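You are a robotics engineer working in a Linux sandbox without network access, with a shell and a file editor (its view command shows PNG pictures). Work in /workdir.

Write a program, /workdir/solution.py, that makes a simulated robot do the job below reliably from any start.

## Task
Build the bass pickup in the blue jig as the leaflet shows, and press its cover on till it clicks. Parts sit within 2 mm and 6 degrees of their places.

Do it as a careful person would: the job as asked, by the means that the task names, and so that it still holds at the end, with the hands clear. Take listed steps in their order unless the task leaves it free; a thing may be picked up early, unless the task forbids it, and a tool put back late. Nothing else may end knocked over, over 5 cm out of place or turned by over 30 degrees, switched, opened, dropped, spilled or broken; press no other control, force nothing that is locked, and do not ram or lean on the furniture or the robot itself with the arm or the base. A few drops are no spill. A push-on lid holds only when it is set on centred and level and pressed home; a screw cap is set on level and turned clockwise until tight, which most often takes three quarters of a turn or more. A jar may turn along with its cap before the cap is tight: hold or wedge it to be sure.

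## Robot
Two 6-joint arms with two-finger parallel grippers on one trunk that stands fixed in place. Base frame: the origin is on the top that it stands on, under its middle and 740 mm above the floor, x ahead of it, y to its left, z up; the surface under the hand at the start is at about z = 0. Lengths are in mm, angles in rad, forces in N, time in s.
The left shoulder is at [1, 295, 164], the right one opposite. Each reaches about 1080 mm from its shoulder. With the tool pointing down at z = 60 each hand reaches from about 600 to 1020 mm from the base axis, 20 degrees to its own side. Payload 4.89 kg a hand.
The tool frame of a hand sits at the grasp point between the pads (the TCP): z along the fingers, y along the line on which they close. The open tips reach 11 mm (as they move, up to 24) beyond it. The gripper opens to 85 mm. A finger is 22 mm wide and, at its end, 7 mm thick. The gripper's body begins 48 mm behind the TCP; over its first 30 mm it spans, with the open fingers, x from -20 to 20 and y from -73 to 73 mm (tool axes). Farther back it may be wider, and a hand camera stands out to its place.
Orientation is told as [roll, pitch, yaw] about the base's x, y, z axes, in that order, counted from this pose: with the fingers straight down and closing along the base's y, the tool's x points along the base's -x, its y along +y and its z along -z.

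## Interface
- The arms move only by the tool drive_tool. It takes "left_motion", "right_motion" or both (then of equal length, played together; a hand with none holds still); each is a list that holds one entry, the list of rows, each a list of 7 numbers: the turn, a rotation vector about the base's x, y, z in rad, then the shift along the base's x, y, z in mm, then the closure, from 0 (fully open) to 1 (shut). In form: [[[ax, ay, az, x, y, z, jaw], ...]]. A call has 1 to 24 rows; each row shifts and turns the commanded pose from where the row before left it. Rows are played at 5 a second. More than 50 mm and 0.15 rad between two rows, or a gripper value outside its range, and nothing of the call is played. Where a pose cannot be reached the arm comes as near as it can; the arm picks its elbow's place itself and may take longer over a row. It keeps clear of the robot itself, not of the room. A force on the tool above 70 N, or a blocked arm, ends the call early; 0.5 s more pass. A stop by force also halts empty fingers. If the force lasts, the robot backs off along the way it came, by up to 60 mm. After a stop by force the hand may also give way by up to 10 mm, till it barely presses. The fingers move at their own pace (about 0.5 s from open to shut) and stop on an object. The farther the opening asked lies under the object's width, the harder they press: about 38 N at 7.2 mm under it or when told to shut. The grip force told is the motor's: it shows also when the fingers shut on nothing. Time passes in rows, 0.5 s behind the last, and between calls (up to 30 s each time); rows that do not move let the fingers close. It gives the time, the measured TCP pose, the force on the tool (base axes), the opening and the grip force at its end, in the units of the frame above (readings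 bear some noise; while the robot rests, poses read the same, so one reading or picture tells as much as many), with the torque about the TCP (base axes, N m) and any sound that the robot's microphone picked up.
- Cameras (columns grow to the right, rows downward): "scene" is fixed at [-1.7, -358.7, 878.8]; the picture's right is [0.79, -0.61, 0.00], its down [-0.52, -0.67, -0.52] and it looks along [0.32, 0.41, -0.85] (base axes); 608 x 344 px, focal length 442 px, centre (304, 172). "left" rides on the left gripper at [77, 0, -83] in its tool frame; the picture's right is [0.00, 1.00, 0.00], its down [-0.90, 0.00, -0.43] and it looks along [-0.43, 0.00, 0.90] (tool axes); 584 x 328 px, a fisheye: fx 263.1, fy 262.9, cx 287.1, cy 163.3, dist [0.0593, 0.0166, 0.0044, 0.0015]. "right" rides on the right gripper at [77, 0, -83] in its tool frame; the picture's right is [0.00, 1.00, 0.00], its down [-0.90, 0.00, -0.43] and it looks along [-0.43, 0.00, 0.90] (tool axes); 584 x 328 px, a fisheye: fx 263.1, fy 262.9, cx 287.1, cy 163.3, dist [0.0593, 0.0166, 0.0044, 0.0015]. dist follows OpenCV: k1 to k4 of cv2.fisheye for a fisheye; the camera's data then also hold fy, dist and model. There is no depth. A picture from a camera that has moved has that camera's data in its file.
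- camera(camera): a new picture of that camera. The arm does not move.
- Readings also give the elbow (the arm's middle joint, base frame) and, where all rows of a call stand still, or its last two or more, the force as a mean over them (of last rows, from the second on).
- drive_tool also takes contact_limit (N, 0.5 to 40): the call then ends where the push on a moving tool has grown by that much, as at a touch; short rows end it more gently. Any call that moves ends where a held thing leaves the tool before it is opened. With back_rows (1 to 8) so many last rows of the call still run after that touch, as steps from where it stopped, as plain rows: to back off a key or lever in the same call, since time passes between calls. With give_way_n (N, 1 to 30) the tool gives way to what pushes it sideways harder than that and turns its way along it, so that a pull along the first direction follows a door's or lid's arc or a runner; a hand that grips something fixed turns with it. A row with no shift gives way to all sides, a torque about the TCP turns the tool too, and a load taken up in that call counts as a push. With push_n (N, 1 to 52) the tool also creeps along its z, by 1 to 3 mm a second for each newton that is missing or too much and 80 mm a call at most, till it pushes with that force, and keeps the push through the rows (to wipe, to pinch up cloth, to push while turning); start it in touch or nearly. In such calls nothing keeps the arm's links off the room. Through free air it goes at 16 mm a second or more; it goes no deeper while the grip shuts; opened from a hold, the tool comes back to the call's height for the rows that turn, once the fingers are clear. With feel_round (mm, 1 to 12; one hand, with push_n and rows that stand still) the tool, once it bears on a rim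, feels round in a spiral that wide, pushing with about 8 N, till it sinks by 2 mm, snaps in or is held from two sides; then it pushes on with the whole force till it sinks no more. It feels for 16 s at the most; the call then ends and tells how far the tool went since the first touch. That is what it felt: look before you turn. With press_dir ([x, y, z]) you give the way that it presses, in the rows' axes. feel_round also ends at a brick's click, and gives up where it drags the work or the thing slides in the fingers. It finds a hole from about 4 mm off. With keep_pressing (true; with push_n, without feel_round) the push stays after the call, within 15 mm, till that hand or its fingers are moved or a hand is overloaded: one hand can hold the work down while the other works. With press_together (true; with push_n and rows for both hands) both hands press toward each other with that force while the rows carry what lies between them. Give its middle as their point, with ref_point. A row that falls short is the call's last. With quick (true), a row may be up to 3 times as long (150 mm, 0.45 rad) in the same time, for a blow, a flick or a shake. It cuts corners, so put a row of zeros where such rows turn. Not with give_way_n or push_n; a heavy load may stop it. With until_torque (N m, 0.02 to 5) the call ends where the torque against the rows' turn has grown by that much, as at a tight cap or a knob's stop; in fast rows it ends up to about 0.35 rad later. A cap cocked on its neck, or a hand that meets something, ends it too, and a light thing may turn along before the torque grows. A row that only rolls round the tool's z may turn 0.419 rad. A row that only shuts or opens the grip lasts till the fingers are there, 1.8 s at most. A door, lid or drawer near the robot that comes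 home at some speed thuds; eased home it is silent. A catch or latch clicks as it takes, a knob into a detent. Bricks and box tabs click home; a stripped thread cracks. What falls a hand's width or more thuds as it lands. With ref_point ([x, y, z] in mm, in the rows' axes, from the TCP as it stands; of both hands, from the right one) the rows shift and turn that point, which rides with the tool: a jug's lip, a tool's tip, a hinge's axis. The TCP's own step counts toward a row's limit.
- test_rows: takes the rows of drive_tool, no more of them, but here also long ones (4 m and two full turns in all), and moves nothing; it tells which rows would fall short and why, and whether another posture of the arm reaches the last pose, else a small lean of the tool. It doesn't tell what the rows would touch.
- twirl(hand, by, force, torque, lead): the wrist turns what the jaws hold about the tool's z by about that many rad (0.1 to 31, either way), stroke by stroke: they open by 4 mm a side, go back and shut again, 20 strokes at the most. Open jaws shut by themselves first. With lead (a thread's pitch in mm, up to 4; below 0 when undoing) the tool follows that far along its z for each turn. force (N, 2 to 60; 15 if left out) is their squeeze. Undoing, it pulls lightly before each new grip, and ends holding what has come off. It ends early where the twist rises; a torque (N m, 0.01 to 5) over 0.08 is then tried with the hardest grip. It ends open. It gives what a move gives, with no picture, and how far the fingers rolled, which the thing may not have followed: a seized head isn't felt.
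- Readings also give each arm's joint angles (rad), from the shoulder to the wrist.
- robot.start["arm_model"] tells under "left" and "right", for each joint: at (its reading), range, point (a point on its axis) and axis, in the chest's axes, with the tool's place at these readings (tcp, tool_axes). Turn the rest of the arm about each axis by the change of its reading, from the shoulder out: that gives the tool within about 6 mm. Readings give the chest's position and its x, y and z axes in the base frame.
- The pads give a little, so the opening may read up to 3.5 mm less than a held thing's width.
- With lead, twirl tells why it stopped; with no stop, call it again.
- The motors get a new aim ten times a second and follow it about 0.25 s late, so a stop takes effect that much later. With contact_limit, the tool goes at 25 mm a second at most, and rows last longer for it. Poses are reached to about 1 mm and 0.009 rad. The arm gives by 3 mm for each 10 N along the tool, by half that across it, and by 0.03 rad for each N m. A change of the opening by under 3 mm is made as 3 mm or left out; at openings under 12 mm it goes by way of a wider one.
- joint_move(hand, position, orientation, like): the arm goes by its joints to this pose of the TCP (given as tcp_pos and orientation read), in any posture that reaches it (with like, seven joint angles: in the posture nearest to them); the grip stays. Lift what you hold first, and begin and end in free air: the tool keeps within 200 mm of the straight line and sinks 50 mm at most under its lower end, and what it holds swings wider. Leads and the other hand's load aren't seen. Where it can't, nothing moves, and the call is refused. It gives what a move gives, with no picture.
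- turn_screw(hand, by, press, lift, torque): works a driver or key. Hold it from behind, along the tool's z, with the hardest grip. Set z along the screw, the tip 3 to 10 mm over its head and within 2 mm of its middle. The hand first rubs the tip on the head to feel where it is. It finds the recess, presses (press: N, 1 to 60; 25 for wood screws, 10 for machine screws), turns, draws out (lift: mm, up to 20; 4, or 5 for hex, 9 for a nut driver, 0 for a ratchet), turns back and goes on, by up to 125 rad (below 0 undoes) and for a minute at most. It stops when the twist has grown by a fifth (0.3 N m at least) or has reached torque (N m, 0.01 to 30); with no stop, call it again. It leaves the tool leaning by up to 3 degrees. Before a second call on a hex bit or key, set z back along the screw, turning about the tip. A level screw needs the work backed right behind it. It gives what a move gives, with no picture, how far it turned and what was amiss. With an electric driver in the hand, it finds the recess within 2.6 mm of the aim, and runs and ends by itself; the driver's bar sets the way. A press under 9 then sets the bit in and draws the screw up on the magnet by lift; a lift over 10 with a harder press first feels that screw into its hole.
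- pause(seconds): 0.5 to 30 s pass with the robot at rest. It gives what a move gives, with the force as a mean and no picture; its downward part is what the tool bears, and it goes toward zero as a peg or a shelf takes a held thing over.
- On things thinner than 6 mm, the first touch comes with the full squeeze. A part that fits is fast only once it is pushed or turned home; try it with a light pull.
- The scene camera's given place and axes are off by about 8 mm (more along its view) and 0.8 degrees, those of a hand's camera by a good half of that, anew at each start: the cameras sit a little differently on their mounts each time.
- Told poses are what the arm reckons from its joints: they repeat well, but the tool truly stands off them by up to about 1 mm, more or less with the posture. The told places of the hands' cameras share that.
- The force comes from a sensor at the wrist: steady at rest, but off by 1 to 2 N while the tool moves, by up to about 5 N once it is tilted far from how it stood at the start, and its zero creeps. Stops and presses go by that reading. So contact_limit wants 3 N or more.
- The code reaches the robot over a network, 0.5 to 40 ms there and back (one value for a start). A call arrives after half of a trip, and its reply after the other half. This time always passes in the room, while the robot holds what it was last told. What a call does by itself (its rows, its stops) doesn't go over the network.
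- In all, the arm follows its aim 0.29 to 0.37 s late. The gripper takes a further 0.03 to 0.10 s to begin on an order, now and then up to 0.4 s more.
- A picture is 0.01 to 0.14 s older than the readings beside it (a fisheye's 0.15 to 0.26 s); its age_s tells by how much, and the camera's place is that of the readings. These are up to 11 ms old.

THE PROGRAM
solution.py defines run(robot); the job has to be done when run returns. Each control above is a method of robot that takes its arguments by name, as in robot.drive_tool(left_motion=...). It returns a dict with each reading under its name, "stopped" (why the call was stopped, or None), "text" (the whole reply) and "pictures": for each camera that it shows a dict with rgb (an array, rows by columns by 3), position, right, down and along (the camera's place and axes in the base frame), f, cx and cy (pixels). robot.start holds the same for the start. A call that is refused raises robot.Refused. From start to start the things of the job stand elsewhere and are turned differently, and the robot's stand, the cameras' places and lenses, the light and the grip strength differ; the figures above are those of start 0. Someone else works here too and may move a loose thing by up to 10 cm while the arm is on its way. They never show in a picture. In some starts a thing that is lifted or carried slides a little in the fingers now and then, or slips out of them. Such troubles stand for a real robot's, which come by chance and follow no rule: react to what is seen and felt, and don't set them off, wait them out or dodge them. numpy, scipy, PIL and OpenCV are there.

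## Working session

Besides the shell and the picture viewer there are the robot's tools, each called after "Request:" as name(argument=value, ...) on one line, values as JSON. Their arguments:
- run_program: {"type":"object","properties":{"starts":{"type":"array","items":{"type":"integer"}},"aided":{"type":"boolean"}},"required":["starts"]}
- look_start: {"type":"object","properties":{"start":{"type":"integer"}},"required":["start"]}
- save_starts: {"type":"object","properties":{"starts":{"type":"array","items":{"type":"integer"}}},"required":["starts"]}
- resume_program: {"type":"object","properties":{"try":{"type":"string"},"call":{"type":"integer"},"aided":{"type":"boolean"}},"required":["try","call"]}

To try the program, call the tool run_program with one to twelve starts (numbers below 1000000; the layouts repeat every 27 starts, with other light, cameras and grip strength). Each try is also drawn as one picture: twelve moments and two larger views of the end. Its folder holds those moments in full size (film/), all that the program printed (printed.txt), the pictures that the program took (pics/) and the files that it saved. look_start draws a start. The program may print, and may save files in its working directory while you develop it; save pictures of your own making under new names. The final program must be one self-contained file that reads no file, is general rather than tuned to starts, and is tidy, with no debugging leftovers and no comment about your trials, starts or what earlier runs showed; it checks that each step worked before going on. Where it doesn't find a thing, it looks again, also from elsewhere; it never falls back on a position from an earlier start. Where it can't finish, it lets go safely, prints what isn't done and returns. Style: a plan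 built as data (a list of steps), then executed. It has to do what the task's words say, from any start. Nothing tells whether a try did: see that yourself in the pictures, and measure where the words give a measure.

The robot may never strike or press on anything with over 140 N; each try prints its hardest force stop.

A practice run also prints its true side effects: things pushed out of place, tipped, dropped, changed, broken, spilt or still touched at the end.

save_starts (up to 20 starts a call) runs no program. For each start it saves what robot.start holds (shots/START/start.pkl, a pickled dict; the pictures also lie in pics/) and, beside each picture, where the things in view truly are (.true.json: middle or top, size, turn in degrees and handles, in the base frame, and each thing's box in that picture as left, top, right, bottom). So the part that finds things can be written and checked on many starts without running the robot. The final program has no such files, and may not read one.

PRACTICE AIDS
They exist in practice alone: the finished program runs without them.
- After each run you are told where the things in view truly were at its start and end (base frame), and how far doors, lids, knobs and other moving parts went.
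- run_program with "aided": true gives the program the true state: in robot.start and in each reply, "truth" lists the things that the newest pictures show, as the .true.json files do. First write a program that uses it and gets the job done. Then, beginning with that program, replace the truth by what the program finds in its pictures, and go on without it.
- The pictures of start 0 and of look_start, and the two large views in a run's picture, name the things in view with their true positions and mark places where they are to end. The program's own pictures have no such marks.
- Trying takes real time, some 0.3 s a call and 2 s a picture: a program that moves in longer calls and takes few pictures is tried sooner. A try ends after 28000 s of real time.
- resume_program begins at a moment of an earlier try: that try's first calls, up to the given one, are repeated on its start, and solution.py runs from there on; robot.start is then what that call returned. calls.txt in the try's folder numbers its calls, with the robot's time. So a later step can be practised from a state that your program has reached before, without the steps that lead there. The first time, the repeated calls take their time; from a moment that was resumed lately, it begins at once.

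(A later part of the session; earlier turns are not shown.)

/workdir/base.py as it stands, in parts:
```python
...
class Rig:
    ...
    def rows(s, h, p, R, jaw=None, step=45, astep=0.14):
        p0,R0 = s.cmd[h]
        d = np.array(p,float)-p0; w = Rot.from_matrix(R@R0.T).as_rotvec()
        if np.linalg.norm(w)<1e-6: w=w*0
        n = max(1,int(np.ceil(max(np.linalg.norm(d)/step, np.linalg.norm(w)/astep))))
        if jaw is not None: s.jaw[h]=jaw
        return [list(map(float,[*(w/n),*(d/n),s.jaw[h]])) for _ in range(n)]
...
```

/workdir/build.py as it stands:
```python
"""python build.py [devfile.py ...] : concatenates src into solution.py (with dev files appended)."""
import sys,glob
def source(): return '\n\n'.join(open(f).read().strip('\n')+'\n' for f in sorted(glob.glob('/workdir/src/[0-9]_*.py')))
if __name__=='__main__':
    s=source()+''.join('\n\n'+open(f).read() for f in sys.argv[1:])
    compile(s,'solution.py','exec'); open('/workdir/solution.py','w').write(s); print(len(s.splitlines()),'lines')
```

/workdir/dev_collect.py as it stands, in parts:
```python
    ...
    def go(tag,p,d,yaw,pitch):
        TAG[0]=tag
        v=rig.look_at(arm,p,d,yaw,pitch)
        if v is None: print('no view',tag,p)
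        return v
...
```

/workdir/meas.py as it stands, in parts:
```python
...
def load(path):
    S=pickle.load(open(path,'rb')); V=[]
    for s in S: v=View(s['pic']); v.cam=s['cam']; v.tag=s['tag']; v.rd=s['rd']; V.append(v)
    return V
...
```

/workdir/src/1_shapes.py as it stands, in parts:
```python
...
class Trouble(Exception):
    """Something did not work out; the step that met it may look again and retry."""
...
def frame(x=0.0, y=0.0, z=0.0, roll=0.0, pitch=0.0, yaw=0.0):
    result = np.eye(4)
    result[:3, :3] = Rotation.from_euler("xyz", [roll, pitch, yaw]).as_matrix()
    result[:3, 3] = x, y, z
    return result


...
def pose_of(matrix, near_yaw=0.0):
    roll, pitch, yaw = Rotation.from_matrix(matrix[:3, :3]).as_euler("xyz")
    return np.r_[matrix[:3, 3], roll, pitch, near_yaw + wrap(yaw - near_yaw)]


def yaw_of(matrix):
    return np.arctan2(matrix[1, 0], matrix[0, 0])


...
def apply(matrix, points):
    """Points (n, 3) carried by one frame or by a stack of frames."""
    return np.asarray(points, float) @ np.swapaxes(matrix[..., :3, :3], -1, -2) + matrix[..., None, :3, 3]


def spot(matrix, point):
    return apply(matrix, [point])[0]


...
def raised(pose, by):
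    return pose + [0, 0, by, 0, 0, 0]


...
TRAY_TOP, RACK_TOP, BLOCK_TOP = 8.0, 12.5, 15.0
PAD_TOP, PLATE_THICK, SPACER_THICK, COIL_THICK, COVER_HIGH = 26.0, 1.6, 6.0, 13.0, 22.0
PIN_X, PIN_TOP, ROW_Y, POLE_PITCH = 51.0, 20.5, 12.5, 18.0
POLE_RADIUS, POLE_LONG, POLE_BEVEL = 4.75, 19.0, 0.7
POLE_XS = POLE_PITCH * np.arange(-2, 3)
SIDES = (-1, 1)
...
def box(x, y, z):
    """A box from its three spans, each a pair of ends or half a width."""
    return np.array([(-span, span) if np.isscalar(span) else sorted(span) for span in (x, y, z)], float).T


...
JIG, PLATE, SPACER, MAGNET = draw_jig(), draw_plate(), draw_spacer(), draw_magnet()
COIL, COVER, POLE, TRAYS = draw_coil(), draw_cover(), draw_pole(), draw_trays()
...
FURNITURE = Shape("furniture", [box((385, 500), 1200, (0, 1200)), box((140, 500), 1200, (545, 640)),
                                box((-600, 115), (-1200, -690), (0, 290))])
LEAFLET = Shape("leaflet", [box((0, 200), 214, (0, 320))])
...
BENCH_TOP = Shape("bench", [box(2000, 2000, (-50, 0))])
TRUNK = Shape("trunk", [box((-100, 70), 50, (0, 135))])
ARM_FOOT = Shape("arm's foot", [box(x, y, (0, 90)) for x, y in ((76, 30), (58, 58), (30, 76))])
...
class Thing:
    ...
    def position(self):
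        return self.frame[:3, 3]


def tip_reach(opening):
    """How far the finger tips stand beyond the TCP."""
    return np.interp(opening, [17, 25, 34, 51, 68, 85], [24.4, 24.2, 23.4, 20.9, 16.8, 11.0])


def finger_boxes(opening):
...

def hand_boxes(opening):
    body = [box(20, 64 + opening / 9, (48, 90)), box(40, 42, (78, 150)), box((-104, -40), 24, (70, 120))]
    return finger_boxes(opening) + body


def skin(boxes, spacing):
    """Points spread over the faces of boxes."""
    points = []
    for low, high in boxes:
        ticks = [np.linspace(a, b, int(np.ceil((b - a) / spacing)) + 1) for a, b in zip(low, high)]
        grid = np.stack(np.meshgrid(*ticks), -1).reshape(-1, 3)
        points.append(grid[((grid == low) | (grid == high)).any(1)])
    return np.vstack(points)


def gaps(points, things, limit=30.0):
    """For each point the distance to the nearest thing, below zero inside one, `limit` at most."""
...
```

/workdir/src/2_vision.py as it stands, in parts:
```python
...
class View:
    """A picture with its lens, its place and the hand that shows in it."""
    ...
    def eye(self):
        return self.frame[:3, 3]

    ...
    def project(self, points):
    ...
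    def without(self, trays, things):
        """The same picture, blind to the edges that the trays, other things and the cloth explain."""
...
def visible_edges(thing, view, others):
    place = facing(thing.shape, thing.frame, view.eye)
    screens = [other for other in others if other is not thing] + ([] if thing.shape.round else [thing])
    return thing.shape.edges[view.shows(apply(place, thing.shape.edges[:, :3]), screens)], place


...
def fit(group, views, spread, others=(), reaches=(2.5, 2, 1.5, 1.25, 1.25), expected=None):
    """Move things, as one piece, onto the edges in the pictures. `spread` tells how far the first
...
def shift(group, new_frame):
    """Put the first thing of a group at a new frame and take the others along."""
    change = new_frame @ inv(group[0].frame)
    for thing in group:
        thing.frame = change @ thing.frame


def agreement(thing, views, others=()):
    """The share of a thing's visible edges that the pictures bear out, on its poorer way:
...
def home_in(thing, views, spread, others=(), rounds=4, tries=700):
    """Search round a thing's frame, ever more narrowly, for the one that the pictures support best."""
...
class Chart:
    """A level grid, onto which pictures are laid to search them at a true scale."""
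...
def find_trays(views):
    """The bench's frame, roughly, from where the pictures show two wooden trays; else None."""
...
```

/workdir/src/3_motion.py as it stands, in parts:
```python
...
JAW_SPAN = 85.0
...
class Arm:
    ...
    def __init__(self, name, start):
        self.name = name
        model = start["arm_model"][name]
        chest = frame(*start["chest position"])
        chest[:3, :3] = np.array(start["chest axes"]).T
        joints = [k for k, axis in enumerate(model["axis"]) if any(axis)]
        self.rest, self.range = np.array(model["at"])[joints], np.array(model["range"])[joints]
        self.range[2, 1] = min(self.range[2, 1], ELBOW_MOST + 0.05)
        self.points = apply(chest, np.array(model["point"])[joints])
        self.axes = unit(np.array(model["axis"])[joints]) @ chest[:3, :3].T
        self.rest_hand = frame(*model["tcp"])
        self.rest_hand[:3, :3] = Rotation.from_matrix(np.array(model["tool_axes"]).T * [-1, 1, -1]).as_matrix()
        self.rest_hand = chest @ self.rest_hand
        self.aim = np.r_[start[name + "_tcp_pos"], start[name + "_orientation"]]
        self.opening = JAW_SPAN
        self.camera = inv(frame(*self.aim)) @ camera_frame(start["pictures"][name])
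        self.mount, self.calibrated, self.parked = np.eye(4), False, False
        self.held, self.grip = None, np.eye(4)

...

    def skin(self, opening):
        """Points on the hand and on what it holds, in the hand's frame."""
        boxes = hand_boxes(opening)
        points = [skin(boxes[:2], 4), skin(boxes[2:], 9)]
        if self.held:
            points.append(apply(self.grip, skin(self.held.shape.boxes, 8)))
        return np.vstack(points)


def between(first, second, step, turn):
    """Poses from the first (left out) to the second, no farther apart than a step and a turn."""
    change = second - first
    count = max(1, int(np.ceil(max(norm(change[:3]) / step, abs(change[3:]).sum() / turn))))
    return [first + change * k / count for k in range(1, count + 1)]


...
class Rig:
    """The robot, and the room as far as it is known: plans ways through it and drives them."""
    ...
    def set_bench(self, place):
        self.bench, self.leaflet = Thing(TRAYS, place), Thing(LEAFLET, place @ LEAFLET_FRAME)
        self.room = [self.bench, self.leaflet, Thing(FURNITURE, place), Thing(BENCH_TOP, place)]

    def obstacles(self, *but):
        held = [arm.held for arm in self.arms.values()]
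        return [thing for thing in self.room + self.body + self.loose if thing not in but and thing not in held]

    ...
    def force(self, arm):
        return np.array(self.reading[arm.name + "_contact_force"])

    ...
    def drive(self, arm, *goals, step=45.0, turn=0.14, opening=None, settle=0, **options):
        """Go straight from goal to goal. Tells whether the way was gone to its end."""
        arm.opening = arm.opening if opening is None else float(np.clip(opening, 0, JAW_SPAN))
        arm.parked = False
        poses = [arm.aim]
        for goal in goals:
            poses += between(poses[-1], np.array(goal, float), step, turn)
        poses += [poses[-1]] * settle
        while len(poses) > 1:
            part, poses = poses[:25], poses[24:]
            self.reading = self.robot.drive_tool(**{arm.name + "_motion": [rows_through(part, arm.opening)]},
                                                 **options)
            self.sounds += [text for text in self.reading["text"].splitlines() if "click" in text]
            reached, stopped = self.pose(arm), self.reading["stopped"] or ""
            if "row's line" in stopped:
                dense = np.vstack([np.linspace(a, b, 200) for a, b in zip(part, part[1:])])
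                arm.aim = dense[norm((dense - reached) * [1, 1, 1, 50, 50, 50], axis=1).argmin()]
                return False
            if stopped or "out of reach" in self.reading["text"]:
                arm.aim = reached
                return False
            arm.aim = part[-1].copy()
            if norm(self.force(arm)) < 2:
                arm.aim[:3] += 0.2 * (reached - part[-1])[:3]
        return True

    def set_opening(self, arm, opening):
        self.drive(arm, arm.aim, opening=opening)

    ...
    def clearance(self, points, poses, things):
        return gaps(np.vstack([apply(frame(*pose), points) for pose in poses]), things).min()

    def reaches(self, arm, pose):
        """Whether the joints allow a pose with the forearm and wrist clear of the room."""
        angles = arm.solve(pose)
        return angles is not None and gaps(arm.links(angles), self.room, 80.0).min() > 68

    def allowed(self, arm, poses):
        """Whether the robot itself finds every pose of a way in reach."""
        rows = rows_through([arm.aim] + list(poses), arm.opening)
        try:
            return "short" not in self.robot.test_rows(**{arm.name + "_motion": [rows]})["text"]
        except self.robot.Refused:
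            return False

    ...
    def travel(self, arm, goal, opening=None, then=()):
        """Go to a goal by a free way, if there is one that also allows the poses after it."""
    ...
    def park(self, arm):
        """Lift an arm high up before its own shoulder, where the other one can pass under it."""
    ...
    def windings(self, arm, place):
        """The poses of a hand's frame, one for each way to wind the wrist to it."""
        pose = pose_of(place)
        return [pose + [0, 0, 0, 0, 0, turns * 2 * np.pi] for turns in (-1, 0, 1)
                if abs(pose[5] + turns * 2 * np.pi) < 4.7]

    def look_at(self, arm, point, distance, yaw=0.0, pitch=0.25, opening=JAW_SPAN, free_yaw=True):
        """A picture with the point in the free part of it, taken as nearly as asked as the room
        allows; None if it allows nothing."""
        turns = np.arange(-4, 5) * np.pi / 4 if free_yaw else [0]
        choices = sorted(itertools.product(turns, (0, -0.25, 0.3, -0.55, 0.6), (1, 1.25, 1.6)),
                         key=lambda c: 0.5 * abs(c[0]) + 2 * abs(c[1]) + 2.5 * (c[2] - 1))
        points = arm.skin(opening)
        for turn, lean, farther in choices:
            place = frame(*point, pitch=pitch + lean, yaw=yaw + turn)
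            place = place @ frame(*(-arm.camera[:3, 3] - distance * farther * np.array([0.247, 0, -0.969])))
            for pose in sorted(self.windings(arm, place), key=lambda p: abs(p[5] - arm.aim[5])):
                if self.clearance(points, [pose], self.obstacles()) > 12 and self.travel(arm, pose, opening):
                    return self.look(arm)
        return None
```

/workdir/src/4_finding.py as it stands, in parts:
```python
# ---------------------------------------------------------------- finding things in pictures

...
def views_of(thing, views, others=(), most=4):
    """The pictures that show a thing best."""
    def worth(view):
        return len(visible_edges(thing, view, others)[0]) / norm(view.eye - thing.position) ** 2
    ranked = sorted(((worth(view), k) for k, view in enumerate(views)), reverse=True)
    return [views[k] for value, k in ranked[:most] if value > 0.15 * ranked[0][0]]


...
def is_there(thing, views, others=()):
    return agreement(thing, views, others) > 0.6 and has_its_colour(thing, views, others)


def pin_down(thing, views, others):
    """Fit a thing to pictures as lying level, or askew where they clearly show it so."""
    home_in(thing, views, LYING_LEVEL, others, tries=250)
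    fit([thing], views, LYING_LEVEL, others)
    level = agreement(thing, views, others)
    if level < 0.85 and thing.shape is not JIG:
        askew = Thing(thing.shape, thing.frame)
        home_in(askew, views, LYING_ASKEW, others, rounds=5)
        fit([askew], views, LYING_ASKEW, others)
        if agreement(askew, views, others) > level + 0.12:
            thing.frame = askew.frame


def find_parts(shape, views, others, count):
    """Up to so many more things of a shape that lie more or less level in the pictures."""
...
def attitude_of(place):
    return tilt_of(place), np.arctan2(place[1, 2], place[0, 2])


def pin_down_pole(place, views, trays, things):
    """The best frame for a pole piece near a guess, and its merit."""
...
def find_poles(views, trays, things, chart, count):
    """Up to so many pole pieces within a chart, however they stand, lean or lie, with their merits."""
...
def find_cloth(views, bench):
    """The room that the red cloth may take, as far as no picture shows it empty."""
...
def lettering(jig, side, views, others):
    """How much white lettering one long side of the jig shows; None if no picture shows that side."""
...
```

```bash
cd /workdir; cat > src/5_grips.py <<'EOF'
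# ---------------------------------------------------------------- choosing grips

Grasp = namedtuple("Grasp", "cost hand opening feel")
HOVER = 45.0            # how far short of a thing the hand stops to look at it
GRIP_DEPTHS = {PLATE: (4.0, 2.8, PLATE_THICK), SPACER: (4.5,), MAGNET: (3.0,), COIL: (5.0,), COVER: (11.0, 7.0)}
HALF_TURNS = (np.eye(4), frame(yaw=np.pi))


def width_of(shape):
    return shape.high[1] - shape.low[1]


def flat_grasps(thing):
    """Ways to take a flat part across its width. It is held near its top, so that the fingers
    leave room for its neighbours in the jig."""
    shape, width = thing.shape, width_of(thing.shape)
    for (rank, depth), aside, play, turn in itertools.product(
            enumerate(GRIP_DEPTHS[shape]), (0, -6, 6, -12, 12, -20, 20), (12, 6.5), HALF_TURNS):
        hand = thing.frame @ frame(x=aside, z=shape.face[0, 2] - depth + tip_reach(width)) @ turn
        yield Grasp(2 * rank + abs(aside) / 5 + (play < 8), hand, width + play, feel=depth < 2)


def pole_grasps(pole):
    """Ways to take a pole piece by its upper end, the hand leaning along it as need be."""
    tilt, bearing = attitude_of(pole.frame)
    yaws = np.arange(16) * np.pi / 8 if tilt < 0.05 else (bearing, bearing + np.pi)
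    reach = tip_reach(2 * POLE_RADIUS)
    for yaw, end in itertools.product(yaws, (1, -1) if tilt > 1.5 else (1,)):
        axis = end * pole.frame[:3, 2]
        lean = np.arctan2(axis[:2] @ [np.cos(yaw), np.sin(yaw)], axis[2])
        for off, aside, play in itertools.product((0, -0.2, 0.2, -0.45, 0.45, -0.7, 0.7), (0, -3, 3, -6, 6), (11, 6.5)):
            if abs(lean + off) < 1.0 and (11 - aside * np.sign(off)) > 4 * abs(np.sin(off)) and aside * off <= 0:
                tip = pole.position + axis * (POLE_LONG / 2 - 5 - abs(off) - 0.0 * aside)
                hand = frame(*tip, pitch=lean + off, yaw=yaw) @ frame(x=aside, z=reach)
                cost = 6 * abs(off) + 6 * (abs(off) > 0.25) + abs(aside) / 3 + (play < 8) + 2 * (end < 0)
                yield Grasp(cost, hand, 2 * POLE_RADIUS + play, feel=False)
    if tilt > 0.7:
        for yaw, aside, play in itertools.product(yaws, (0, -5, 5, -10, 10), (11, 6.5)):
            hand = frame(*pole.position, yaw=yaw) @ frame(x=aside, z=reach - 3.5)
            yield Grasp(25 + abs(aside) / 3 + (play < 8), hand, 2 * POLE_RADIUS + play, feel=False)


def backed(pose, by):
    """A hand's pose drawn back along its fingers."""
    return np.r_[spot(frame(*pose), (0, 0, by)), pose[3:]]


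def roomy_grasps(thing, others):
    """The ways to take a thing for which the hand has room, the best first."""
    skins, found = {}, []
    near = [other for other in others if gaps(thing.position[None], [other], 330.0)[0] < 330]
    for grasp in pole_grasps(thing) if thing.shape is POLE else flat_grasps(thing):
        if grasp.opening not in skins:
            shut = skin(finger_boxes(width_of(thing.shape))[:2], 4)
            points = hand_skin(grasp.opening)
            skins[grasp.opening] = np.vstack([shut, points, points[points[:, 2] > 20] + [0, 0, HOVER / 2]])
        room = gaps(apply(grasp.hand, skins[grasp.opening]), near, 8.0).min()
        if room > (-1.0 if grasp.feel else 0.4):
            found.append(grasp._replace(cost=grasp.cost + 6 / (1 + max(room, 0))))
    return sorted(found, key=lambda grasp: grasp.cost)
EOF
cat > src/6_job.py <<'EOF'
# ---------------------------------------------------------------- the job

# Where to look, in the bench's frame: x, y, the camera's distance, the hand's yaw and pitch.
TOUR = [(-70, 205, 200, 0, 0.25), (60, 215, 230, 0, 0), (40, 220, 230, -1.57, 0.1),
        (40, -120, 210, -1.57, 0.25), (-110, -130, 200, -1.57, 0.25), (-150, -190, 200, 0, 0.25),
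        (-210, -320, 220, 0, 0.5), (-130, -310, 200, 0, 0.25), (-120, -270, 210, 1.57, 0.25),
        (40, -250, 230, 1.57, 0.25), (10, -280, 230, 0, 0.1), (70, -190, 220, 0, 0)]
ROUND_THE_JIG = [(190, 0, 0), (190, -0.9, 0.5), (170, -1.9, 0.1), (190, -2.6, 0.4), (190, 0.9, 0.5), (170, 1.9, 0.1)]
STOCK = {COVER: 1, PLATE: 1, SPACER: 2, COIL: 2, MAGNET: 2, POLE: 10}

IN_THE_JIG = (0.7, 0.7, 0.1, 0.002, 0.002, 0.008)
ON_THE_BENCH = (2.0, 2.0, 0.7, 0.003, 0.003, 0.02)


class Job:
    """Knows where the parts are and moves them into the jig."""

    def __init__(self, robot):
        self.rig = Rig(robot)
        self.arm = self.rig.arms["right"]
        self.built = {}
        self.views = []
        self.merit = {}

    # ------------------------------------------------ looking

    def look(self):
        self.views = self.views[-45:] + [self.rig.look(self.arm)]
        return self.views[-1]

    def look_at(self, point, distance, yaw=None, pitch=0.25):
        """A list of one picture of a point, or of none if the hand cannot get there."""
        yaw = self.arm.aim[5] if yaw is None else yaw
        return [self.look()] if self.rig.face(self.arm, point, distance, yaw, pitch) else []

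    def screens(self, *but):
        """What may hide something from a camera."""
        things = self.rig.loose + self.rig.body + [self.rig.leaflet]
        return [thing for thing in things if thing not in but and thing.shape.name != "cloth"]

    def stock(self, shape):
        """The things of a shape that are known to lie about."""
        return [thing for thing in self.rig.loose if thing.shape is shape and thing not in self.built.values()]

    def missing(self, shape):
        return STOCK[shape] - sum(thing.shape is shape for thing in self.rig.loose)

    def find_bench(self):
        rig, pictures = self.rig, self.rig.robot.start["pictures"]
        views = [View(pictures["scene"])] + [View(pictures[name], arm) for name, arm in rig.arms.items()]
        for name in ("left", "right"):
            rig.park(rig.arms[name])
        place = find_trays(views)
        if place is None:
            views = [View(rig.robot.camera(camera="scene")["pictures"]["scene"])]
            place = find_trays(views + [rig.look(arm) for arm in rig.arms.values()])
        if place is None:
            raise Trouble("the trays are nowhere to be seen")
        rig.set_bench(place)

    def find_jig(self):
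        """The jig's frame, give or take half a turn."""
        for x, y, distance in ((0, 0, 300), (-50, 0, 250), (50, 0, 250), (0, 120, 280), (0, -120, 280)):
            views = self.look_at(spot(self.rig.bench.frame, (x, y, 0)), distance, 0.0)
            for jig in find_parts(JIG, views, [self.arm.held] if self.arm.held else [], 1):
                return jig.frame
        raise Trouble("the jig is nowhere to be seen")

    def calibrate(self):
        jig = self.built["jig"]
        views = [view for distance, yaw, pitch in ROUND_THE_JIG
                 for view in self.look_at(spot(jig.frame, (0, 0, 25)), distance, yaw, pitch)]
        copy_of_jig = Thing(JIG, jig.frame)
        calibrate(self.arm, views, [copy_of_jig], self.screens(jig), (16, 12, 10, 8, 6, 5, 4, 3, 2.5, 2, 1.5, 1.25))
        if agreement(copy_of_jig, views, self.screens(jig)) < 0.7:
            raise Trouble(f"the {self.arm.name} camera could not be calibrated")
        shift(list(self.built.values()), copy_of_jig.frame)
        self.arm.calibrated = True

    def tour(self):
        return [view for x, y, distance, yaw, pitch in TOUR
                for view in self.look_at(spot(self.rig.bench.frame, (x, y, TRAY_TOP)), distance, yaw, pitch)]

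    def take_stock(self, shape, views, chart):
        """Add the things of a shape that the pictures show and that are not known yet."""
        if shape is not POLE:
            self.rig.loose += find_parts(shape, views, self.screens(), self.missing(shape))
            return
        for merit, pole in find_poles(views, self.rig.bench, self.screens(), chart, self.missing(POLE)):
            if self.missing(POLE) > 0:
                self.rig.loose.append(pole)
                self.merit[pole] = merit

    def face_the_label(self):
        """Turn the jig's frame so that its lettered side is toward -y, as in the leaflet."""
        jig = self.built["jig"]
        for side in (None, *SIDES):
            if side:
                self.look_at(spot(jig.frame, (0, 50 * side, 10)), 180, yaw_of(jig.frame) - side * np.pi / 2, -0.3)
            front, back = (lettering(jig, side, self.views, self.screens(jig)) for side in SIDES)
            if front is not None or back is not None:
                if (0.22 if front is None else front) < (0.22 if back is None else back):
                    jig.frame = jig.frame @ HALF_TURNS[1]
                return

    def survey(self):
        """Find the bench and the jig, calibrate the camera on them, and find the parts."""
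        rig = self.rig
        self.find_bench()
        jig = self.built["jig"] = Thing(JIG, self.find_jig())
        rig.loose.append(jig)
        self.calibrate()
        views = self.tour()
        place = find_trays(self.views)
        trays = Thing(TRAYS, rig.bench.frame if place is None else place)
        home_in(trays, views, (4, 4, 0, 0, 0, 0.015), [jig], tries=300)
        calibrate(self.arm, self.views, [jig, trays], [], (3, 2.5, 2, 1.5, 1.25))
        rig.set_bench(trays.frame)
        rig.loose += find_cloth(views, trays)
        for shape in STOCK:
            self.take_stock(shape, views, Chart(spot(trays.frame, (-50, -220, 0))[:2], (240, 190), 2))
        self.face_the_label()

    def confirm(self, thing, view):
        """Whether a thing still lies where it did; its frame is fitted to the new picture."""
        others, before = self.screens(thing), thing.frame
        if thing.shape is POLE:
            blind = [each.without(self.rig.bench, others) for each in [view] + views_of(thing, self.views[:-1], others, 3)]
            if pin_down_pole(before, blind[:1], self.rig.bench, others)[0] < 0.12:
                return False
            thing.frame = pin_down_pole(before, blind, self.rig.bench, others)[1]
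            return True
        home_in(thing, [view], (1.2, 1.2, 0.2, 0, 0, 0.02), others, tries=200)
        fit([thing], [view], (2, 2, 0.3, 0.004, 0.004, 0.03), others, expected=before)
        return is_there(thing, [view], others)

    def search(self, shape, point):
        """Look for things of a shape round a point, and failing that all over the bench."""
        views = [view for x, y, yaw in ((0, 0, 0), (70, 0, -1.57), (-70, 0, 0), (0, 70, 0), (0, -70, 1.57))
                 for view in self.look_at([point[0] + x, point[1] + y, TRAY_TOP], 210, yaw)]
        self.take_stock(shape, views, Chart(point[:2], (140, 140), 2))
        if self.missing(shape) > 0:
            self.take_stock(shape, self.tour(), Chart(self.rig.bench.position[:2], (290, 420), 2))

    def inspect(self, pole):
        """Take a close look at a pole piece from two sides. Tells whether it is one."""
        views = [view for yaw in (0, 1.57) for view in self.look_at(pole.position, 150, self.arm.aim[5] + yaw, 0.0)]
        views += views_of(pole, self.views[:-2], self.screens(pole), 2)
        found = find_poles(views, self.rig.bench, self.screens(pole), Chart(pole.position[:2], (10, 10), 1.5), 1)
        if not found or found[0][0] < 0.17:
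            return False
        pole.frame, self.merit[pole] = found[0][1].frame, 1.0
        return True

    # ------------------------------------------------ taking

    def use(self, arm):
        self.arm = arm
        if not arm.calibrated:
            self.calibrate()

    def go_to_grasp(self, thing, usable):
        """Bring a hand over a thing, for the best grasp that is usable. Tells that grasp."""
        rig = self.rig
        grasps = roomy_grasps(thing, rig.obstacles(thing))
        for arm in rig.arms.values():
            choices = [(grasp.cost + 0.3 * abs(pose[5] - arm.aim[5]), grasp, pose)
                       for grasp in grasps[:150] for pose in rig.windings(arm, grasp.hand)]
            for _, grasp, pose in sorted(choices, key=lambda choice: choice[0]):
                if rig.reaches(arm, pose) and usable(arm, inv(grasp.hand) @ thing.frame):
                    self.use(arm)
                    if rig.travel(arm, backed(pose, HOVER), grasp.opening, then=[pose, raised(pose, 40)]):
                        return grasp
        raise Trouble(f"no hand can take the {thing.shape.name}")

    def take(self, thing, usable):
        """Pick a thing up; tells whether it was still there."""
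        rig, before = self.rig, thing.frame
        grasp = self.go_to_grasp(thing, usable)
        arm, before = self.arm, thing.frame
        if not self.confirm(thing, self.look()):
            return False
        pose = pose_of(thing.frame @ inv(before) @ grasp.hand, arm.aim[5])
        if thing.shape is POLE:
            pose = np.r_[grasp.hand[:3, 3] + thing.position - before[:3, 3], pose_of(grasp.hand, arm.aim[5])[3:]]
        rig.drive(arm, backed(pose, 25))
        if rig.drive(arm, backed(pose, 9), step=5, contact_limit=5):
            rig.drive(arm, backed(pose, -2 * grasp.feel), step=1.5, contact_limit=4, settle=1)
        if norm(rig.pose(arm)[:3] - pose[:3]) > 2.2:
            raise Trouble(f"the hand met something before it got to the {thing.shape.name}")
        width = width_of(thing.shape)
        rig.set_opening(arm, width - 8)
        if not width - 4 < rig.width(arm) < width + 1.5:
            raise Trouble(f"the fingers missed the {thing.shape.name}")
        self.hold(thing, inv(frame(*rig.pose(arm))) @ thing.frame)
        rig.drive(arm, raised(arm.aim, 8), step=3)
        rig.drive(arm, raised(arm.aim, 32), step=12)
        self.check_hold()
        return True

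    def hold(self, thing, grip):
        """Note that the hand holds a thing: the pads bring it to their middle and square to them."""
        if thing.shape is POLE:
            axis = grip[:3, 2] * np.sign(grip[2, 2])
            pitch = np.arctan2(axis[0], axis[2])
        else:
            axis = grip[:3, 0] * np.sign(grip[0, 0])
            pitch = np.arctan2(-axis[2], axis[0])
        self.arm.held, self.arm.grip = thing, frame(grip[0, 3], 0, grip[2, 3], pitch=pitch)

    def check_hold(self):
        if self.rig.width(self.arm) < width_of(self.arm.held.shape) - 4.5:
            raise Trouble(f"the {self.arm.held.shape.name} slipped out of the fingers")

    # ------------------------------------------------ placing

    def seat_of(self, step):
        return self.built[step.host].frame @ frame(*step.offset)

    def seat_poses(self, arm, grip, seat):
        """The poses in which an arm with that grip would hold its part at a seat, the nearest first."""
        poses = [pose for turn in HALF_TURNS for pose in self.rig.windings(arm, seat @ turn @ inv(grip))]
        return [pose for pose in sorted(poses, key=lambda pose: abs(pose[5] - arm.aim[5])) if self.rig.reaches(arm, pose)]

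    def sight(self, step):
        """Fit the jig, the part's host and the part in the hand to one new picture."""
        arm, view = self.arm, self.look()
        held, host = arm.held, self.built[step.host]
        expected = held.frame = view.hand @ arm.grip
        group = [thing for thing in self.built.values() if thing.shape is not POLE]
        others = self.screens()
        if held.shape is POLE:
            fit([held], [view], (1.5, 0.15, 0.5, 0.005, 0.03, 1e-4), others)
        else:
            home_in(held, [view], (1.5, 0.3, 1.0, 0.005, 0.03, 0.005), others, tries=250)
            fit([held], [view], (3, 0.4, 1.0, 0.01, 0.05, 0.01), others, expected=expected)
        arm.grip = inv(view.hand) @ held.frame
        jig, before = self.built["jig"], self.built["jig"].frame
        fit(group, [view], ON_THE_BENCH, others)
        for pole in self.built.values():
            if pole.shape is POLE:
                pole.frame = jig.frame @ inv(before) @ pole.frame
        if host is not jig:
            fit([host], [view], (0.15, 0.15, 0.05, 0.001, 0.001, 0.002), others)

    def over_seat(self, step, height):
        """The hand's pose that has its part straight over the seat."""
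        arm = self.arm
        seat = self.seat_of(step)
        poses = [pose_of(seat @ turn @ inv(arm.grip), arm.aim[5]) for turn in HALF_TURNS]
        return raised(min(poses, key=lambda pose: abs(pose[5] - arm.aim[5])), height)

    def lowest(self, step):
        """How near to its seat the part can be brought before a finger would touch the others."""
        width = width_of(step.shape)
        points = np.vstack([skin(finger_boxes(opening)[:4], 2) for opening in (width, width + 8)])
        return next(height for height in np.arange(0, 40, 0.5)
                    if self.rig.clearance(points, [self.over_seat(step, height)], self.built.values()) > 0.4)

    def height_over(self, step):
        return self.rig.pose(self.arm)[2] - self.over_seat(step, 0)[2]

    def insert(self, step):
        """Lower the part into its seat as far as the fingers may go. Tells whether it went in."""
        rig, arm, lowest = self.rig, self.arm, self.lowest(step)
        goal = self.over_seat(step, lowest if lowest else -1.0)
        rig.drive(arm, self.over_seat(step, step.entry + 2), step=2, contact_limit=4)
        for force in (4, 6, 8):
            if rig.drive(arm, goal, step=0.8, contact_limit=force, settle=1) or self.height_over(step) < lowest + 0.7:
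                return True
        return self.height_over(step) < step.entry - 3

    def release(self):
        rig, arm = self.rig, self.arm
        rig.drive(arm, arm.aim, opening=width_of(arm.held.shape) + 8, settle=1)
        arm.held = None
        rig.drive(arm, raised(arm.aim, 10), step=4)
        rig.drive(arm, raised(arm.aim, 18))
        rig.drive(arm, raised(arm.aim, 20), opening=JAW_SPAN, settle=2)

    def check_seat(self, step, thing):
        """Whether a new picture shows a part down in its seat."""
        view, others = self.look(), self.screens(thing)
        group = [part for part in self.built.values() if part.shape is not POLE]
        thing.frame = self.seat_of(step)
        fit(group + [part for part in self.built.values() if part.shape is POLE], [view], ON_THE_BENCH, others + [thing])
        seat = thing.frame = self.seat_of(step)
        if thing.shape is POLE:
            return True
        fit([thing], [view], IN_THE_JIG, others)
        return agreement(thing, [view], others) > 0.6

    def place(self, step):
        rig, arm = self.rig, self.arm
        thing, seat = arm.held, self.seat_of(step)
        if not any(rig.travel(arm, raised(pose, step.entry + 28), then=[pose])
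                   for pose in self.seat_poses(arm, arm.grip, seat)):
            raise Trouble(f"there is no way to the jig with the {thing.shape.name}")
        self.sight(step)
        for _ in range(3):
            rig.drive(arm, self.over_seat(step, step.entry + 6), step=8, settle=2)
            self.sight(step)
            if self.insert(step):
                break
        else:
            raise Trouble(f"the {thing.shape.name} did not go in")
        self.release()
        if not self.check_seat(step, thing):
            raise Trouble(f"the {thing.shape.name} is not in its seat")
        self.built[step.name] = thing

    def build(self, step):
        """Fetch a part and put it in its seat."""
        seat = self.seat_of(step)
        thing = max(self.stock(step.shape), key=lambda thing: self.merit.get(thing, -norm(thing.position - seat[:3, 3])))
        if not self.take(thing, lambda arm, grip: True):
            raise Trouble("gone")
        self.place(step)
EOF
cat > src/7_plan.py <<'EOF'
# ---------------------------------------------------------------- the plan

# A part's seat lies at an offset from its host; `entry` tells how far over it the two first meet.
Step = namedtuple("Step", "name shape host offset entry")
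ROWS = {"far": ROW_Y, "near": -ROW_Y}
COIL_FOOT = PLATE_THICK + SPACER_THICK

PLAN = [
    Step("baseplate", PLATE, "jig", (0, 0, PAD_TOP), 8.0),
    *[Step(f"{row} spacer", SPACER, "baseplate", (0, y, PLATE_THICK), PIN_TOP - PLATE_THICK) for row, y in ROWS.items()],
    *[Step(f"{row} magnet", MAGNET, f"{row} spacer", (0, 0, 0), SPACER_THICK) for row in ROWS],
    *[Step(f"{row} coil", COIL, "baseplate", (0, y, COIL_FOOT), PIN_TOP - COIL_FOOT) for row, y in ROWS.items()],
    *[Step(f"{row} pole piece {k + 1}", POLE, f"{row} coil", (x, 0, POLE_LONG / 2), COIL_THICK)
      for row in ROWS for k, x in enumerate(POLE_XS)],
    Step("cover", COVER, "baseplate", (0, 0, PLATE_THICK), SPACER_THICK + POLE_LONG),
]


def run(robot):
    job = Job(robot)
    job.survey()
    for step in PLAN:
        job.build(step)
EOF
python - <<'EOF'
s=open('/workdir/src/3_motion.py').read()
a=s.index("    def skin(self, opening):"); b=s.index("def between(")
s=s[:a]+'''    def skin(self, opening):
        """Points on the hand and on what it holds, in the hand's frame."""
        held = [apply(self.grip, skin(self.held.shape.boxes, 8))] if self.held else []
        return np.vstack([hand_skin(opening)] + held)


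'''+s[b:]
a=s.index("    def look_at(")
s=s[:a]+'''    def face(self, arm, point, distance, yaw, pitch):
        """Bring a point into the free part of the camera's picture, as nearly in the way asked as
        the room allows. Tells whether it allows any way."""
        choices = sorted(itertools.product(np.arange(-4, 5) * np.pi / 4, (0, -0.25, 0.3, -0.55, 0.6), (1, 1.25, 1.6)),
                         key=lambda c: 0.5 * abs(c[0]) + 2 * abs(c[1]) + 2.5 * (c[2] - 1))
        opening = arm.opening if arm.held else JAW_SPAN
        points = arm.skin(opening)
        for turn, lean, farther in choices:
            place = frame(*point, pitch=pitch + lean, yaw=yaw + turn)
            place = place @ frame(*(-arm.camera[:3, 3] - distance * farther * np.array([0.247, 0, -0.969])))
            for pose in sorted(self.windings(arm, place), key=lambda p: abs(p[5] - arm.aim[5])):
                if self.clearance(points, [pose], self.obstacles()) > 12 and self.travel(arm, pose, opening):
                    return True
        return False
'''
open('/workdir/src/3_motion.py','w').write(s)
s=open('/workdir/src/1_shapes.py').read()
a=s.index("def hand_boxes("); b=s.index("def skin(")
s=s[:a]+'''def hand_skin(opening):
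    """Points on a hand, its camera and its wrist."""
    fingers = finger_boxes(opening)
    body = [box(20, 64 + opening / 9, (48, 90)), box(40, 42, (78, 150)), box((-104, -40), 24, (70, 120))]
    return np.vstack([skin(fingers[:2], 4), skin(fingers[2:6], 7), skin(fingers[6:] + body, 14),
                      skin([box(42, 42, (150, 280))], 30)])


'''+s[b:]
open('/workdir/src/1_shapes.py','w').write(s)
s=open('/workdir/src/4_finding.py').read()
s=s.replace("    if level < 0.85 and thing.shape is not JIG:","    if level < 0.85 and thing.shape is not JIG:")
open('/workdir/src/4_finding.py','w').write(s)
EOF
cat > dev.py <<'EOF'
# ---- development hooks
import pickle, time, io, os, glob, traceback, base64, zlib
np.set_printoptions(suppress=True,precision=2,linewidth=200)
LOGF=open('log.txt','w'); NCALL=[0]; VLOG=[]; TRUTH=[None]
def say(*a): print(*a,file=LOGF,flush=True)
SHAPES={s.name:s for s in (JIG,PLATE,SPACER,MAGNET,COIL,COVER,POLE,TRAYS,FURNITURE,LEAFLET,BENCH_TOP,TRUNK,ARM_FOOT)}
class Spy:
    def __init__(s,r): s.r=r; s.start=r.start; s.Refused=r.Refused
    def __getattr__(s,n):
        def f(**k):
            NCALL[0]+=1; rep=getattr(s.r,n)(**k)
            if rep.get('truth'): TRUTH[0]=rep['truth']
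            if n=='drive_tool':
                h='left' if 'left_motion' in k else 'right'; rows=np.array(k[h+'_motion'][0]); o={a:b for a,b in k.items() if 'motion' not in a}
                extra=[l for l in rep['text'].splitlines() if not l.startswith(('time','left_','right_','chest','stopped in'))]
                say(f'   #{NCALL[0]} {h[0]} n{len(rows)} d',rows[:,3:6].sum(0),o or '','->',np.array(rep[h+'_tcp_pos']),np.array(rep[h+'_orientation']).round(3).tolist(),'F',np.array(rep[h+'_contact_force']),'w',rep[h+'_width'],('STOP' if "row's line" in rep['stopped'] else rep['stopped']) if rep['stopped'] else '',extra or '')
            if n=='test_rows' and 'short' in rep['text']: say('   test:',rep['text'][:200])
            return rep
        return f
class Pk(pickle.Pickler):
    def persistent_id(s,o):
        if isinstance(o,Shape) and SHAPES.get(o.name) is o: return 'S'+o.name
        if isinstance(o,Spy): return 'robot'
        if isinstance(o,type) and o.__name__ in('Job','Rig','Arm','Thing','Shape','View'): return 'C'+o.__name__
def save_state(job,name):
    views=job.views; rd=job.rig.reading; job.rig.reading={k:v for k,v in rd.items() if k!='pictures'}
    job.views=[]
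    for v in views:
        w=copy.copy(v); w.rgb=cv2.imencode('.jpg',v.rgb.astype(np.uint8),[1,97])[1]; w.edge_maps={}; job.views.append(w)
    try:
        def flat(o): return o
        with open(name,'wb') as f: DevPk(f).dump(job)
    finally: job.views=views; job.rig.reading=rd
def _make(name,d):
    o=object.__new__(globals()[name]); return o
class DevPk(Pk):
    def reducer_override(s,o):
        if type(o).__name__ in('Job','Rig','Arm','Thing','Shape','View') and not isinstance(o,type):
            return (object.__new__,(type(o),),o.__dict__)
        return NotImplemented
def load_state(data,robot):
    class U(pickle.Unpickler):
        def persistent_load(s,p): return robot if p=='robot' else SHAPES[p[1:]] if p[0]=='S' else globals()[p[1:]]
    job=U(io.BytesIO(data)).load()
    for v in job.views: v.rgb=cv2.imdecode(v.rgb,1).astype(np.float32)
    return job
def draw(view,things,name,scale=2):
    im=cv2.resize(view.rgb.clip(0,255).astype(np.uint8),None,fx=scale,fy=scale,interpolation=cv2.INTER_CUBIC)
    for t in things:
        if len(t.shape.edges):
            e,pl=visible_edges(t,view,things)
            if len(e):
                for p in view.project(apply(pl,e[:,:3])): cv2.circle(im,tuple(int(x) for x in np.round((p+.5)*scale-.5)),0,(255,0,255) if t.shape is not POLE else (0,255,0),-1)
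    cv2.imwrite(name,im[...,::-1],[1,90])
def wrap_method(cls,name,after):
    old=getattr(cls,name)
    def f(self,*a,**k):
        r=old(self,*a,**k); after(self,r,*a); return r
    setattr(cls,name,f)
def P(f): 
    p=np.r_[f[:3,3],np.degrees(Rotation.from_matrix(f[:3,:3]).as_euler('xyz'))] if abs(f[2,0])<.99 else np.r_[f[:3,3],np.degrees(attitude_of(f))]
    return p
def snap(job,tag):
    v=job.views[-1]; draw(v,job.screens(),f'o{NCALL[0]:03d}_{tag}.jpg')
    VLOG.append(dict(call=NCALL[0],tag=tag,opening=job.rig.width(job.arm),arm=job.arm.name,mount=job.arm.mount,grip=job.arm.grip,things=[(t.shape.name,t.frame,t is job.arm.held,t in job.built.values()) for t in job.rig.loose if t.shape.name!='cloth']))
def a_sight(job,r,step,*a):
    v=job.views[-1]; o=job.screens(); snap(job,'sight')
    say(f' sight #{NCALL[0]} grip',P(job.arm.grip),'ag',round(agreement(job.arm.held,[v],o),2),'jig',P(job.built['jig'].frame),round(agreement(job.built['jig'],[v],o),2),'off seat',P(inv(job.seat_of(step))@job.arm.held.frame))
wrap_method(Job,'sight',a_sight)
def a_confirm(job,r,thing,view):
    snap(job,'confirm'); say(f' confirm #{NCALL[0]}',thing.shape.name,r,P(thing.frame),round(agreement(thing,[view],job.screens(thing)),2))
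wrap_method(Job,'confirm',a_confirm)
def a_check(job,r,step,thing):
    snap(job,'seat'); say(f' seat #{NCALL[0]}',r,P(inv(job.seat_of(step))@thing.frame),round(agreement(thing,job.views[-1:],job.screens(thing)),2))
wrap_method(Job,'check_seat',a_check)
wrap_method(Job,'insert',lambda job,r,step,*a: say(' insert',r,'height',round(job.height_over(step),2),'lowest',job.lowest(step)))
wrap_method(Job,'go_to_grasp',lambda job,r,thing,*a: say(' grasp',job.arm.name,'cost',round(r.cost,1),P(r.hand),r.opening,r.feel))
def a_survey(job,r):
    say('mount',P(job.arm.mount))
    for t in job.rig.loose: say('  ',t.shape.name,P(t.frame),round(job.merit.get(t,0),2))
wrap_method(Job,'survey',a_survey)
_build=Job.build
def build(job,step):
    k=PLAN.index(step)
    if k>=STOP_AT: raise SystemExit
    if SAVE: save_state(job,f'state{k:02d}.pkl')
    say(f'== {k} {step.name} after call {NCALL[0]} t={job.rig.reading["time"]} cpu={time.process_time():.0f}')
    return _build(job,step)
Job.build=build
STOP_AT=99; SAVE=True; RESUME=None
_run=run
def run(robot):
    spy=Spy(robot)
    try:
        if RESUME:
            path,k,NCALL[0]=RESUME; job=load_state(open(path,'rb').read(),spy)
            job.rig.reading={**job.rig.reading,**{a:b for a,b in robot.start.items() if a!='pictures'}}
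            for step in PLAN[k:]: job.build(step)
        else: _run(spy)
    except SystemExit: pass
    except Exception: say(traceback.format_exc()); print(traceback.format_exc()[-400:])
    pickle.dump(VLOG,open('vlog.pkl','wb'))
EOF
echo "STOP_AT=8" > cfg.py; python build.py dev.py cfg.py
```

```text
1614 lines
```

Request:
run_program(starts=[0])

```text
start 0: the program ran to its end; ended at 139 s after 87 calls; force stops 0; side effects: none; picture: runs/009_start0/film.png
truly, at the start (base frame, mm): blue pickup jig middle [310.0, 135.0, 17.0], turned -90.0 degrees; brass baseplate middle [410.0, 340.0, 25.0], turned -90.0 degrees; white spacer frame middle [297.0, 340.0, 18.0], turned -90.0 degrees; grey magnet bar middle [215.0, 340.0, 18.0], turned -90.0 degrees; copper-wound coil middle [303.0, -70.0, 15.0], turned -90.0 degrees; white spacer frame middle [341.0, 340.0, 18.0], turned -90.0 degrees; grey magnet bar middle [257.0, 340.0, 18.0], turned -90.0 degrees; copper-wound coil middle [355.0, -70.0, 15.0], turned -90.0 degrees; steel pole piece middle [239.0, 27.0, 10.0], turned 98.0 degrees; steel pole piece middle [267.0, 27.0, 10.0], turned 48.0 degrees; steel pole piece middle [63.0, -203.0, 10.0], turned -16.0 degrees; steel pole piece middle [187.0, -120.0, 18.0], turned -76.0 degrees; steel pole piece middle [258.0, -219.0, 10.0], turned 32.0 degrees; steel pole piece middle [291.0, 19.0, 10.0], turned 91.0 degrees; steel pole piece middle [343.0, 22.0, 10.0], turned -42.0 degrees; steel pole piece middle [164.0, -204.0, 10.0], turned 15.0 degrees
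truly, at the end (base frame, mm): blue pickup jig middle [310.0, 135.0, 17.0], turned -90.0 degrees; brass baseplate middle [311.0, 134.0, 38.0], turned -90.0 degrees; white spacer frame middle [297.0, 340.0, 18.0], turned -90.0 degrees; grey magnet bar middle [215.0, 340.0, 18.0], turned -90.0 degrees; copper-wound coil middle [303.0, -70.0, 15.0], turned -90.0 degrees; white spacer frame middle [341.0, 340.0, 18.0], turned -90.0 degrees; grey magnet bar middle [257.0, 340.0, 18.0], turned -90.0 degrees; copper-wound coil middle [355.0, -70.0, 15.0], turned -90.0 degrees; steel pole piece middle [239.0, 27.0, 10.0], turned 98.0 degrees; steel pole piece middle [267.0, 27.0, 10.0], turned 48.0 degrees; steel pole piece middle [63.0, -203.0, 10.0], turned -16.0 degrees; steel pole piece middle [187.0, -120.0, 18.0], turned -76.0 degrees; steel pole piece middle [258.0, -219.0, 10.0], turned 32.0 degrees; steel pole piece middle [291.0, 19.0, 10.0], turned 91.0 degrees; steel pole piece middle [343.0, 22.0, 10.0], turned -42.0 degrees; steel pole piece middle [164.0, -204.0, 10.0], turned 15.0 degrees
~^^^^^
  File "solution.py", line 1507, in run
    job.build(step)
    ~~~~~~~~~^^^^^^
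  File "solution.py", line 1597, in build
    return _build(job,step)
  File "solution.py", line 1482, in build
    self.place(step)
    ~~~~~~~~~~^^^^^^
  File "solution.py", line 1473, in place
    raise Trouble(f"the {thing.shape.name} is not in its seat")
<run_path>.Trouble: the baseplate is not in its seat
```

```bash
cd /workdir; ls runs/009_start0; grep -v "^   #.* n[0-9]* d.*\] w 85" runs/009_start0/log.txt | cut -c1-260 | head -60
```

```text
calls.txt
film
film.png
log.txt
o068_confirm.jpg
o077_sight.jpg
o079_sight.jpg
o087_seat.jpg
pics
printed.txt
solution.py
state00.pkl
vlog.pkl
mount [ 2.67  2.91  1.86 -0.01  0.1   0.06]
   jig [310.38 135.47   0.79  -0.38   0.33 -89.94] 0
   cloth [0. 0. 0. 0. 0. 0.] 0
   cover [417.97 -69.77   8.22  -0.17   0.15  89.95] 0
   baseplate [410.43 340.66  15.17  -0.34  -0.2   90.1 ] 0
   spacer [297.23 340.71  15.01   0.09  -0.05  90.04] 0
   spacer [341.43 340.71  14.8    0.08   0.04  90.04] 0
   coil [355.83 -69.79   7.59  -0.1   -0.22  90.01] 0
   coil [303.7  -69.6    6.99  -0.08   0.04  90.06] 0
   magnet [214.73 340.3   14.35  -0.08  -0.05  90.07] 0
   magnet [256.82 340.35  14.35  -0.08  -0.08  89.83] 0
   pole piece [ 250.28 -133.97   17.5     0.      0.      0.  ] 0.49
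   pole piece [ 198.28 -186.82    9.5     0.      0.      0.  ] 0.47
   pole piece [267.28  27.35   9.5    0.     0.     0.  ] 0.44
   pole piece [239.13  27.35   9.5    0.     0.     0.  ] 0.42
   pole piece [ 164.28 -204.15    9.5     0.      0.      0.  ] 0.4
   pole piece [343.46  22.53   9.5    0.     0.     0.  ] 0.4
   pole piece [ 187.13 -119.65   17.5     0.      0.      0.  ] 0.39
   pole piece [ 257.31 -218.32    9.5     0.      0.      0.  ] 0.34
   pole piece [ 291.78   20.03   10.6     0.     29.79 -110.26] 0.27
   pole piece [  64.13 -203.65    9.5     0.      0.      0.  ] 0.23
== 0 baseplate after call 65 t=108.3 cpu=34
   #67 r n16 d [ 53.5  205.03 -29.89]  -> [410.5 339.1  78.1] [-0.007, -0.007, 1.576] F [-0.5 -0.9  0.1] w 69.9  ["right joints allow a turn about the tool's z of: [3.665, -2.443]"]
 grasp right cost 1.7 [410.33 340.6   31.98  -0.34  -0.2   90.1 ] 70.0 False
 confirm #68 baseplate True [410.31 340.58  15.82  -0.34  -0.31  90.02] 0.86
   #69 r n1 d [ -0.09   0.18 -19.58]  -> [410.8 339.3  58.2] [-0.005, -0.005, 1.569] F [0.3 0.  0.4] w 69.9  ["right joints allow a turn about the tool's z of: [3.665, -2.443]"]
   #70 r n4 d [ -0.05   0.3  -16.11] {'contact_limit': 5} -> [410.8 339.6  42.2] [-0.005, -0.005, 1.569] F [0.6 0.2 0.7] w 69.9  ["right joints allow a turn about the tool's z of: [3.665, -2.443]"]
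   #71 r n8 d [-0.08  0.22 -9.11] {'contact_limit': 4} -> [411.  339.8  33.4] [-0.005, -0.005, 1.569] F [ 0.5 -0.3  0.4] w 69.9  ["right joints allow a turn about the tool's z of: [3.665, -2.443]"]
   #72 r n1 d [0. 0. 0.]  -> [411.  339.8  33.4] [-0.007, -0.005, 1.569] F [0.1 0.  0.3] w 58.0  ["right joints allow a turn about the tool's z of: [3.665, -2.443]"]
   #73 r n3 d [0. 0. 8.]  -> [410.8 339.6  41. ] [-0.005, -0.005, 1.569] F [ 0.3 -0.1 -1.5] w 58.0  ["right joints allow a turn about the tool's z of: [3.665, -2.443]"]
   #74 r n3 d [ 0.  0. 32.]  -> [410.8 339.8  73.6] [-0.007, -0.005, 1.569] F [-1.  -0.8 -1.2] w 58.0  ["right joints allow a turn about the tool's z of: [3.665, -2.443]"]
   #76 r n9 d [ -99.94 -205.52    7.31]  -> [310.  134.2  80.4] [0.0, -0.005, 1.569] F [-0.3 -0.5 -0.7] w 58.0  ["right joints allow a turn about the tool's z of: [3.665, -2.269]"]
 sight #77 grip [  0.49   0.34 -17.87   0.21   0.83  -0.24] ag 0.99 jig [310.43 135.83   0.38  -0.37   0.29 -90.04] 0.63 off seat [  0.75  -0.52  36.02  -0.3    0.85 179.64]
   #78 r n5 d [  0.46   0.39 -22.14]  -> [310.8 134.2  58.3] [0.0, -0.021, 1.573] F [-0.3 -0.5 -0.7] w 58.0  ["right joints allow a turn about the tool's z of: [3.665, -2.269]"]
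 sight #79 grip [  0.57   0.34 -17.84   0.31   0.91  -0.24] ag 1.0 jig [310.21 135.44   0.34  -0.39   0.26 -89.95] 0.76 off seat [  0.18   0.68  14.29  -0.26   0.03 179.81]
   #80 r n3 d [-0.21 -0.34 -4.08] {'contact_limit': 4} -> [311.  134.2  54. ] [0.0, -0.019, 1.573] F [-0.4 -1.  -1.2] w 58.0  ["right joints allow a turn about the tool's z of: [3.665, -2.269]"]
   #81 r n15 d [ -0.05   0.04 -10.97] {'contact_limit': 4} -> [310.8 134.1  46.9] [-0.004, -0.014, 1.573] F [-0.6  0.5  0.9] w 58.0 STOP ["right joints allow a turn about the tool's z of: [3.665, -2.269]"]
   #82 r n6 d [-0.02  0.01 -3.74] {'contact_limit': 6} -> [310.7 134.2  46.4] [-0.002, -0.018, 1.574] F [-0.9 -0.8  6. ] w 58.0  ["right joints allow a turn about the tool's z of: [3.665, -2.269]"]
 insert True height 2.24 lowest 0.0
   #83 r n2 d [0. 0. 0.]  -> [310.7 134.2  46.4] [-0.003, -0.016, 1.574] F [-0.2 -0.1  0.8] w 66.3  ["right joints allow a turn about the tool's z of: [3.665, -2.269]"]
   #84 r n3 d [ 0.  0. 10.]  -> [310.8 134.2  53. ] [-0.003, -0.018, 1.574] F [ 0.3 -1.2  0. ] w 66.3  ["right joints allow a turn about the tool's z of: [3.665, -2.269]"]
   #85 r n1 d [ 0.  0. 18.]  -> [310.8 134.2  71.2] [-0.003, -0.018, 1.574] F [ 0.2  0.2 -0.1] w 66.3  ["right joints allow a turn about the tool's z of: [3.665, -2.269]"]
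 seat #87 False [ 0.25  0.18  0.03  0.   -0.    0.09] 0.53
Traceback (most recent call last):
  File "solution.py", line 1608, in run
    else: _run(spy)
          ~~~~^^^^^
  File "solution.py", line 1507, in run
    job.build(step)
    ~~~~~~~~~^^^^^^
  File "solution.py", line 1597, in build
    return _build(job,step)
  File "solution.py", line 1482, in build
    self.place(step)
    ~~~~~~~~~~^^^^^^
  File "solution.py", line 1473, in place
    raise Trouble(f"the {thing.shape.name} is not in its seat")
<run_path>.Trouble: the baseplate is not in its seat
```

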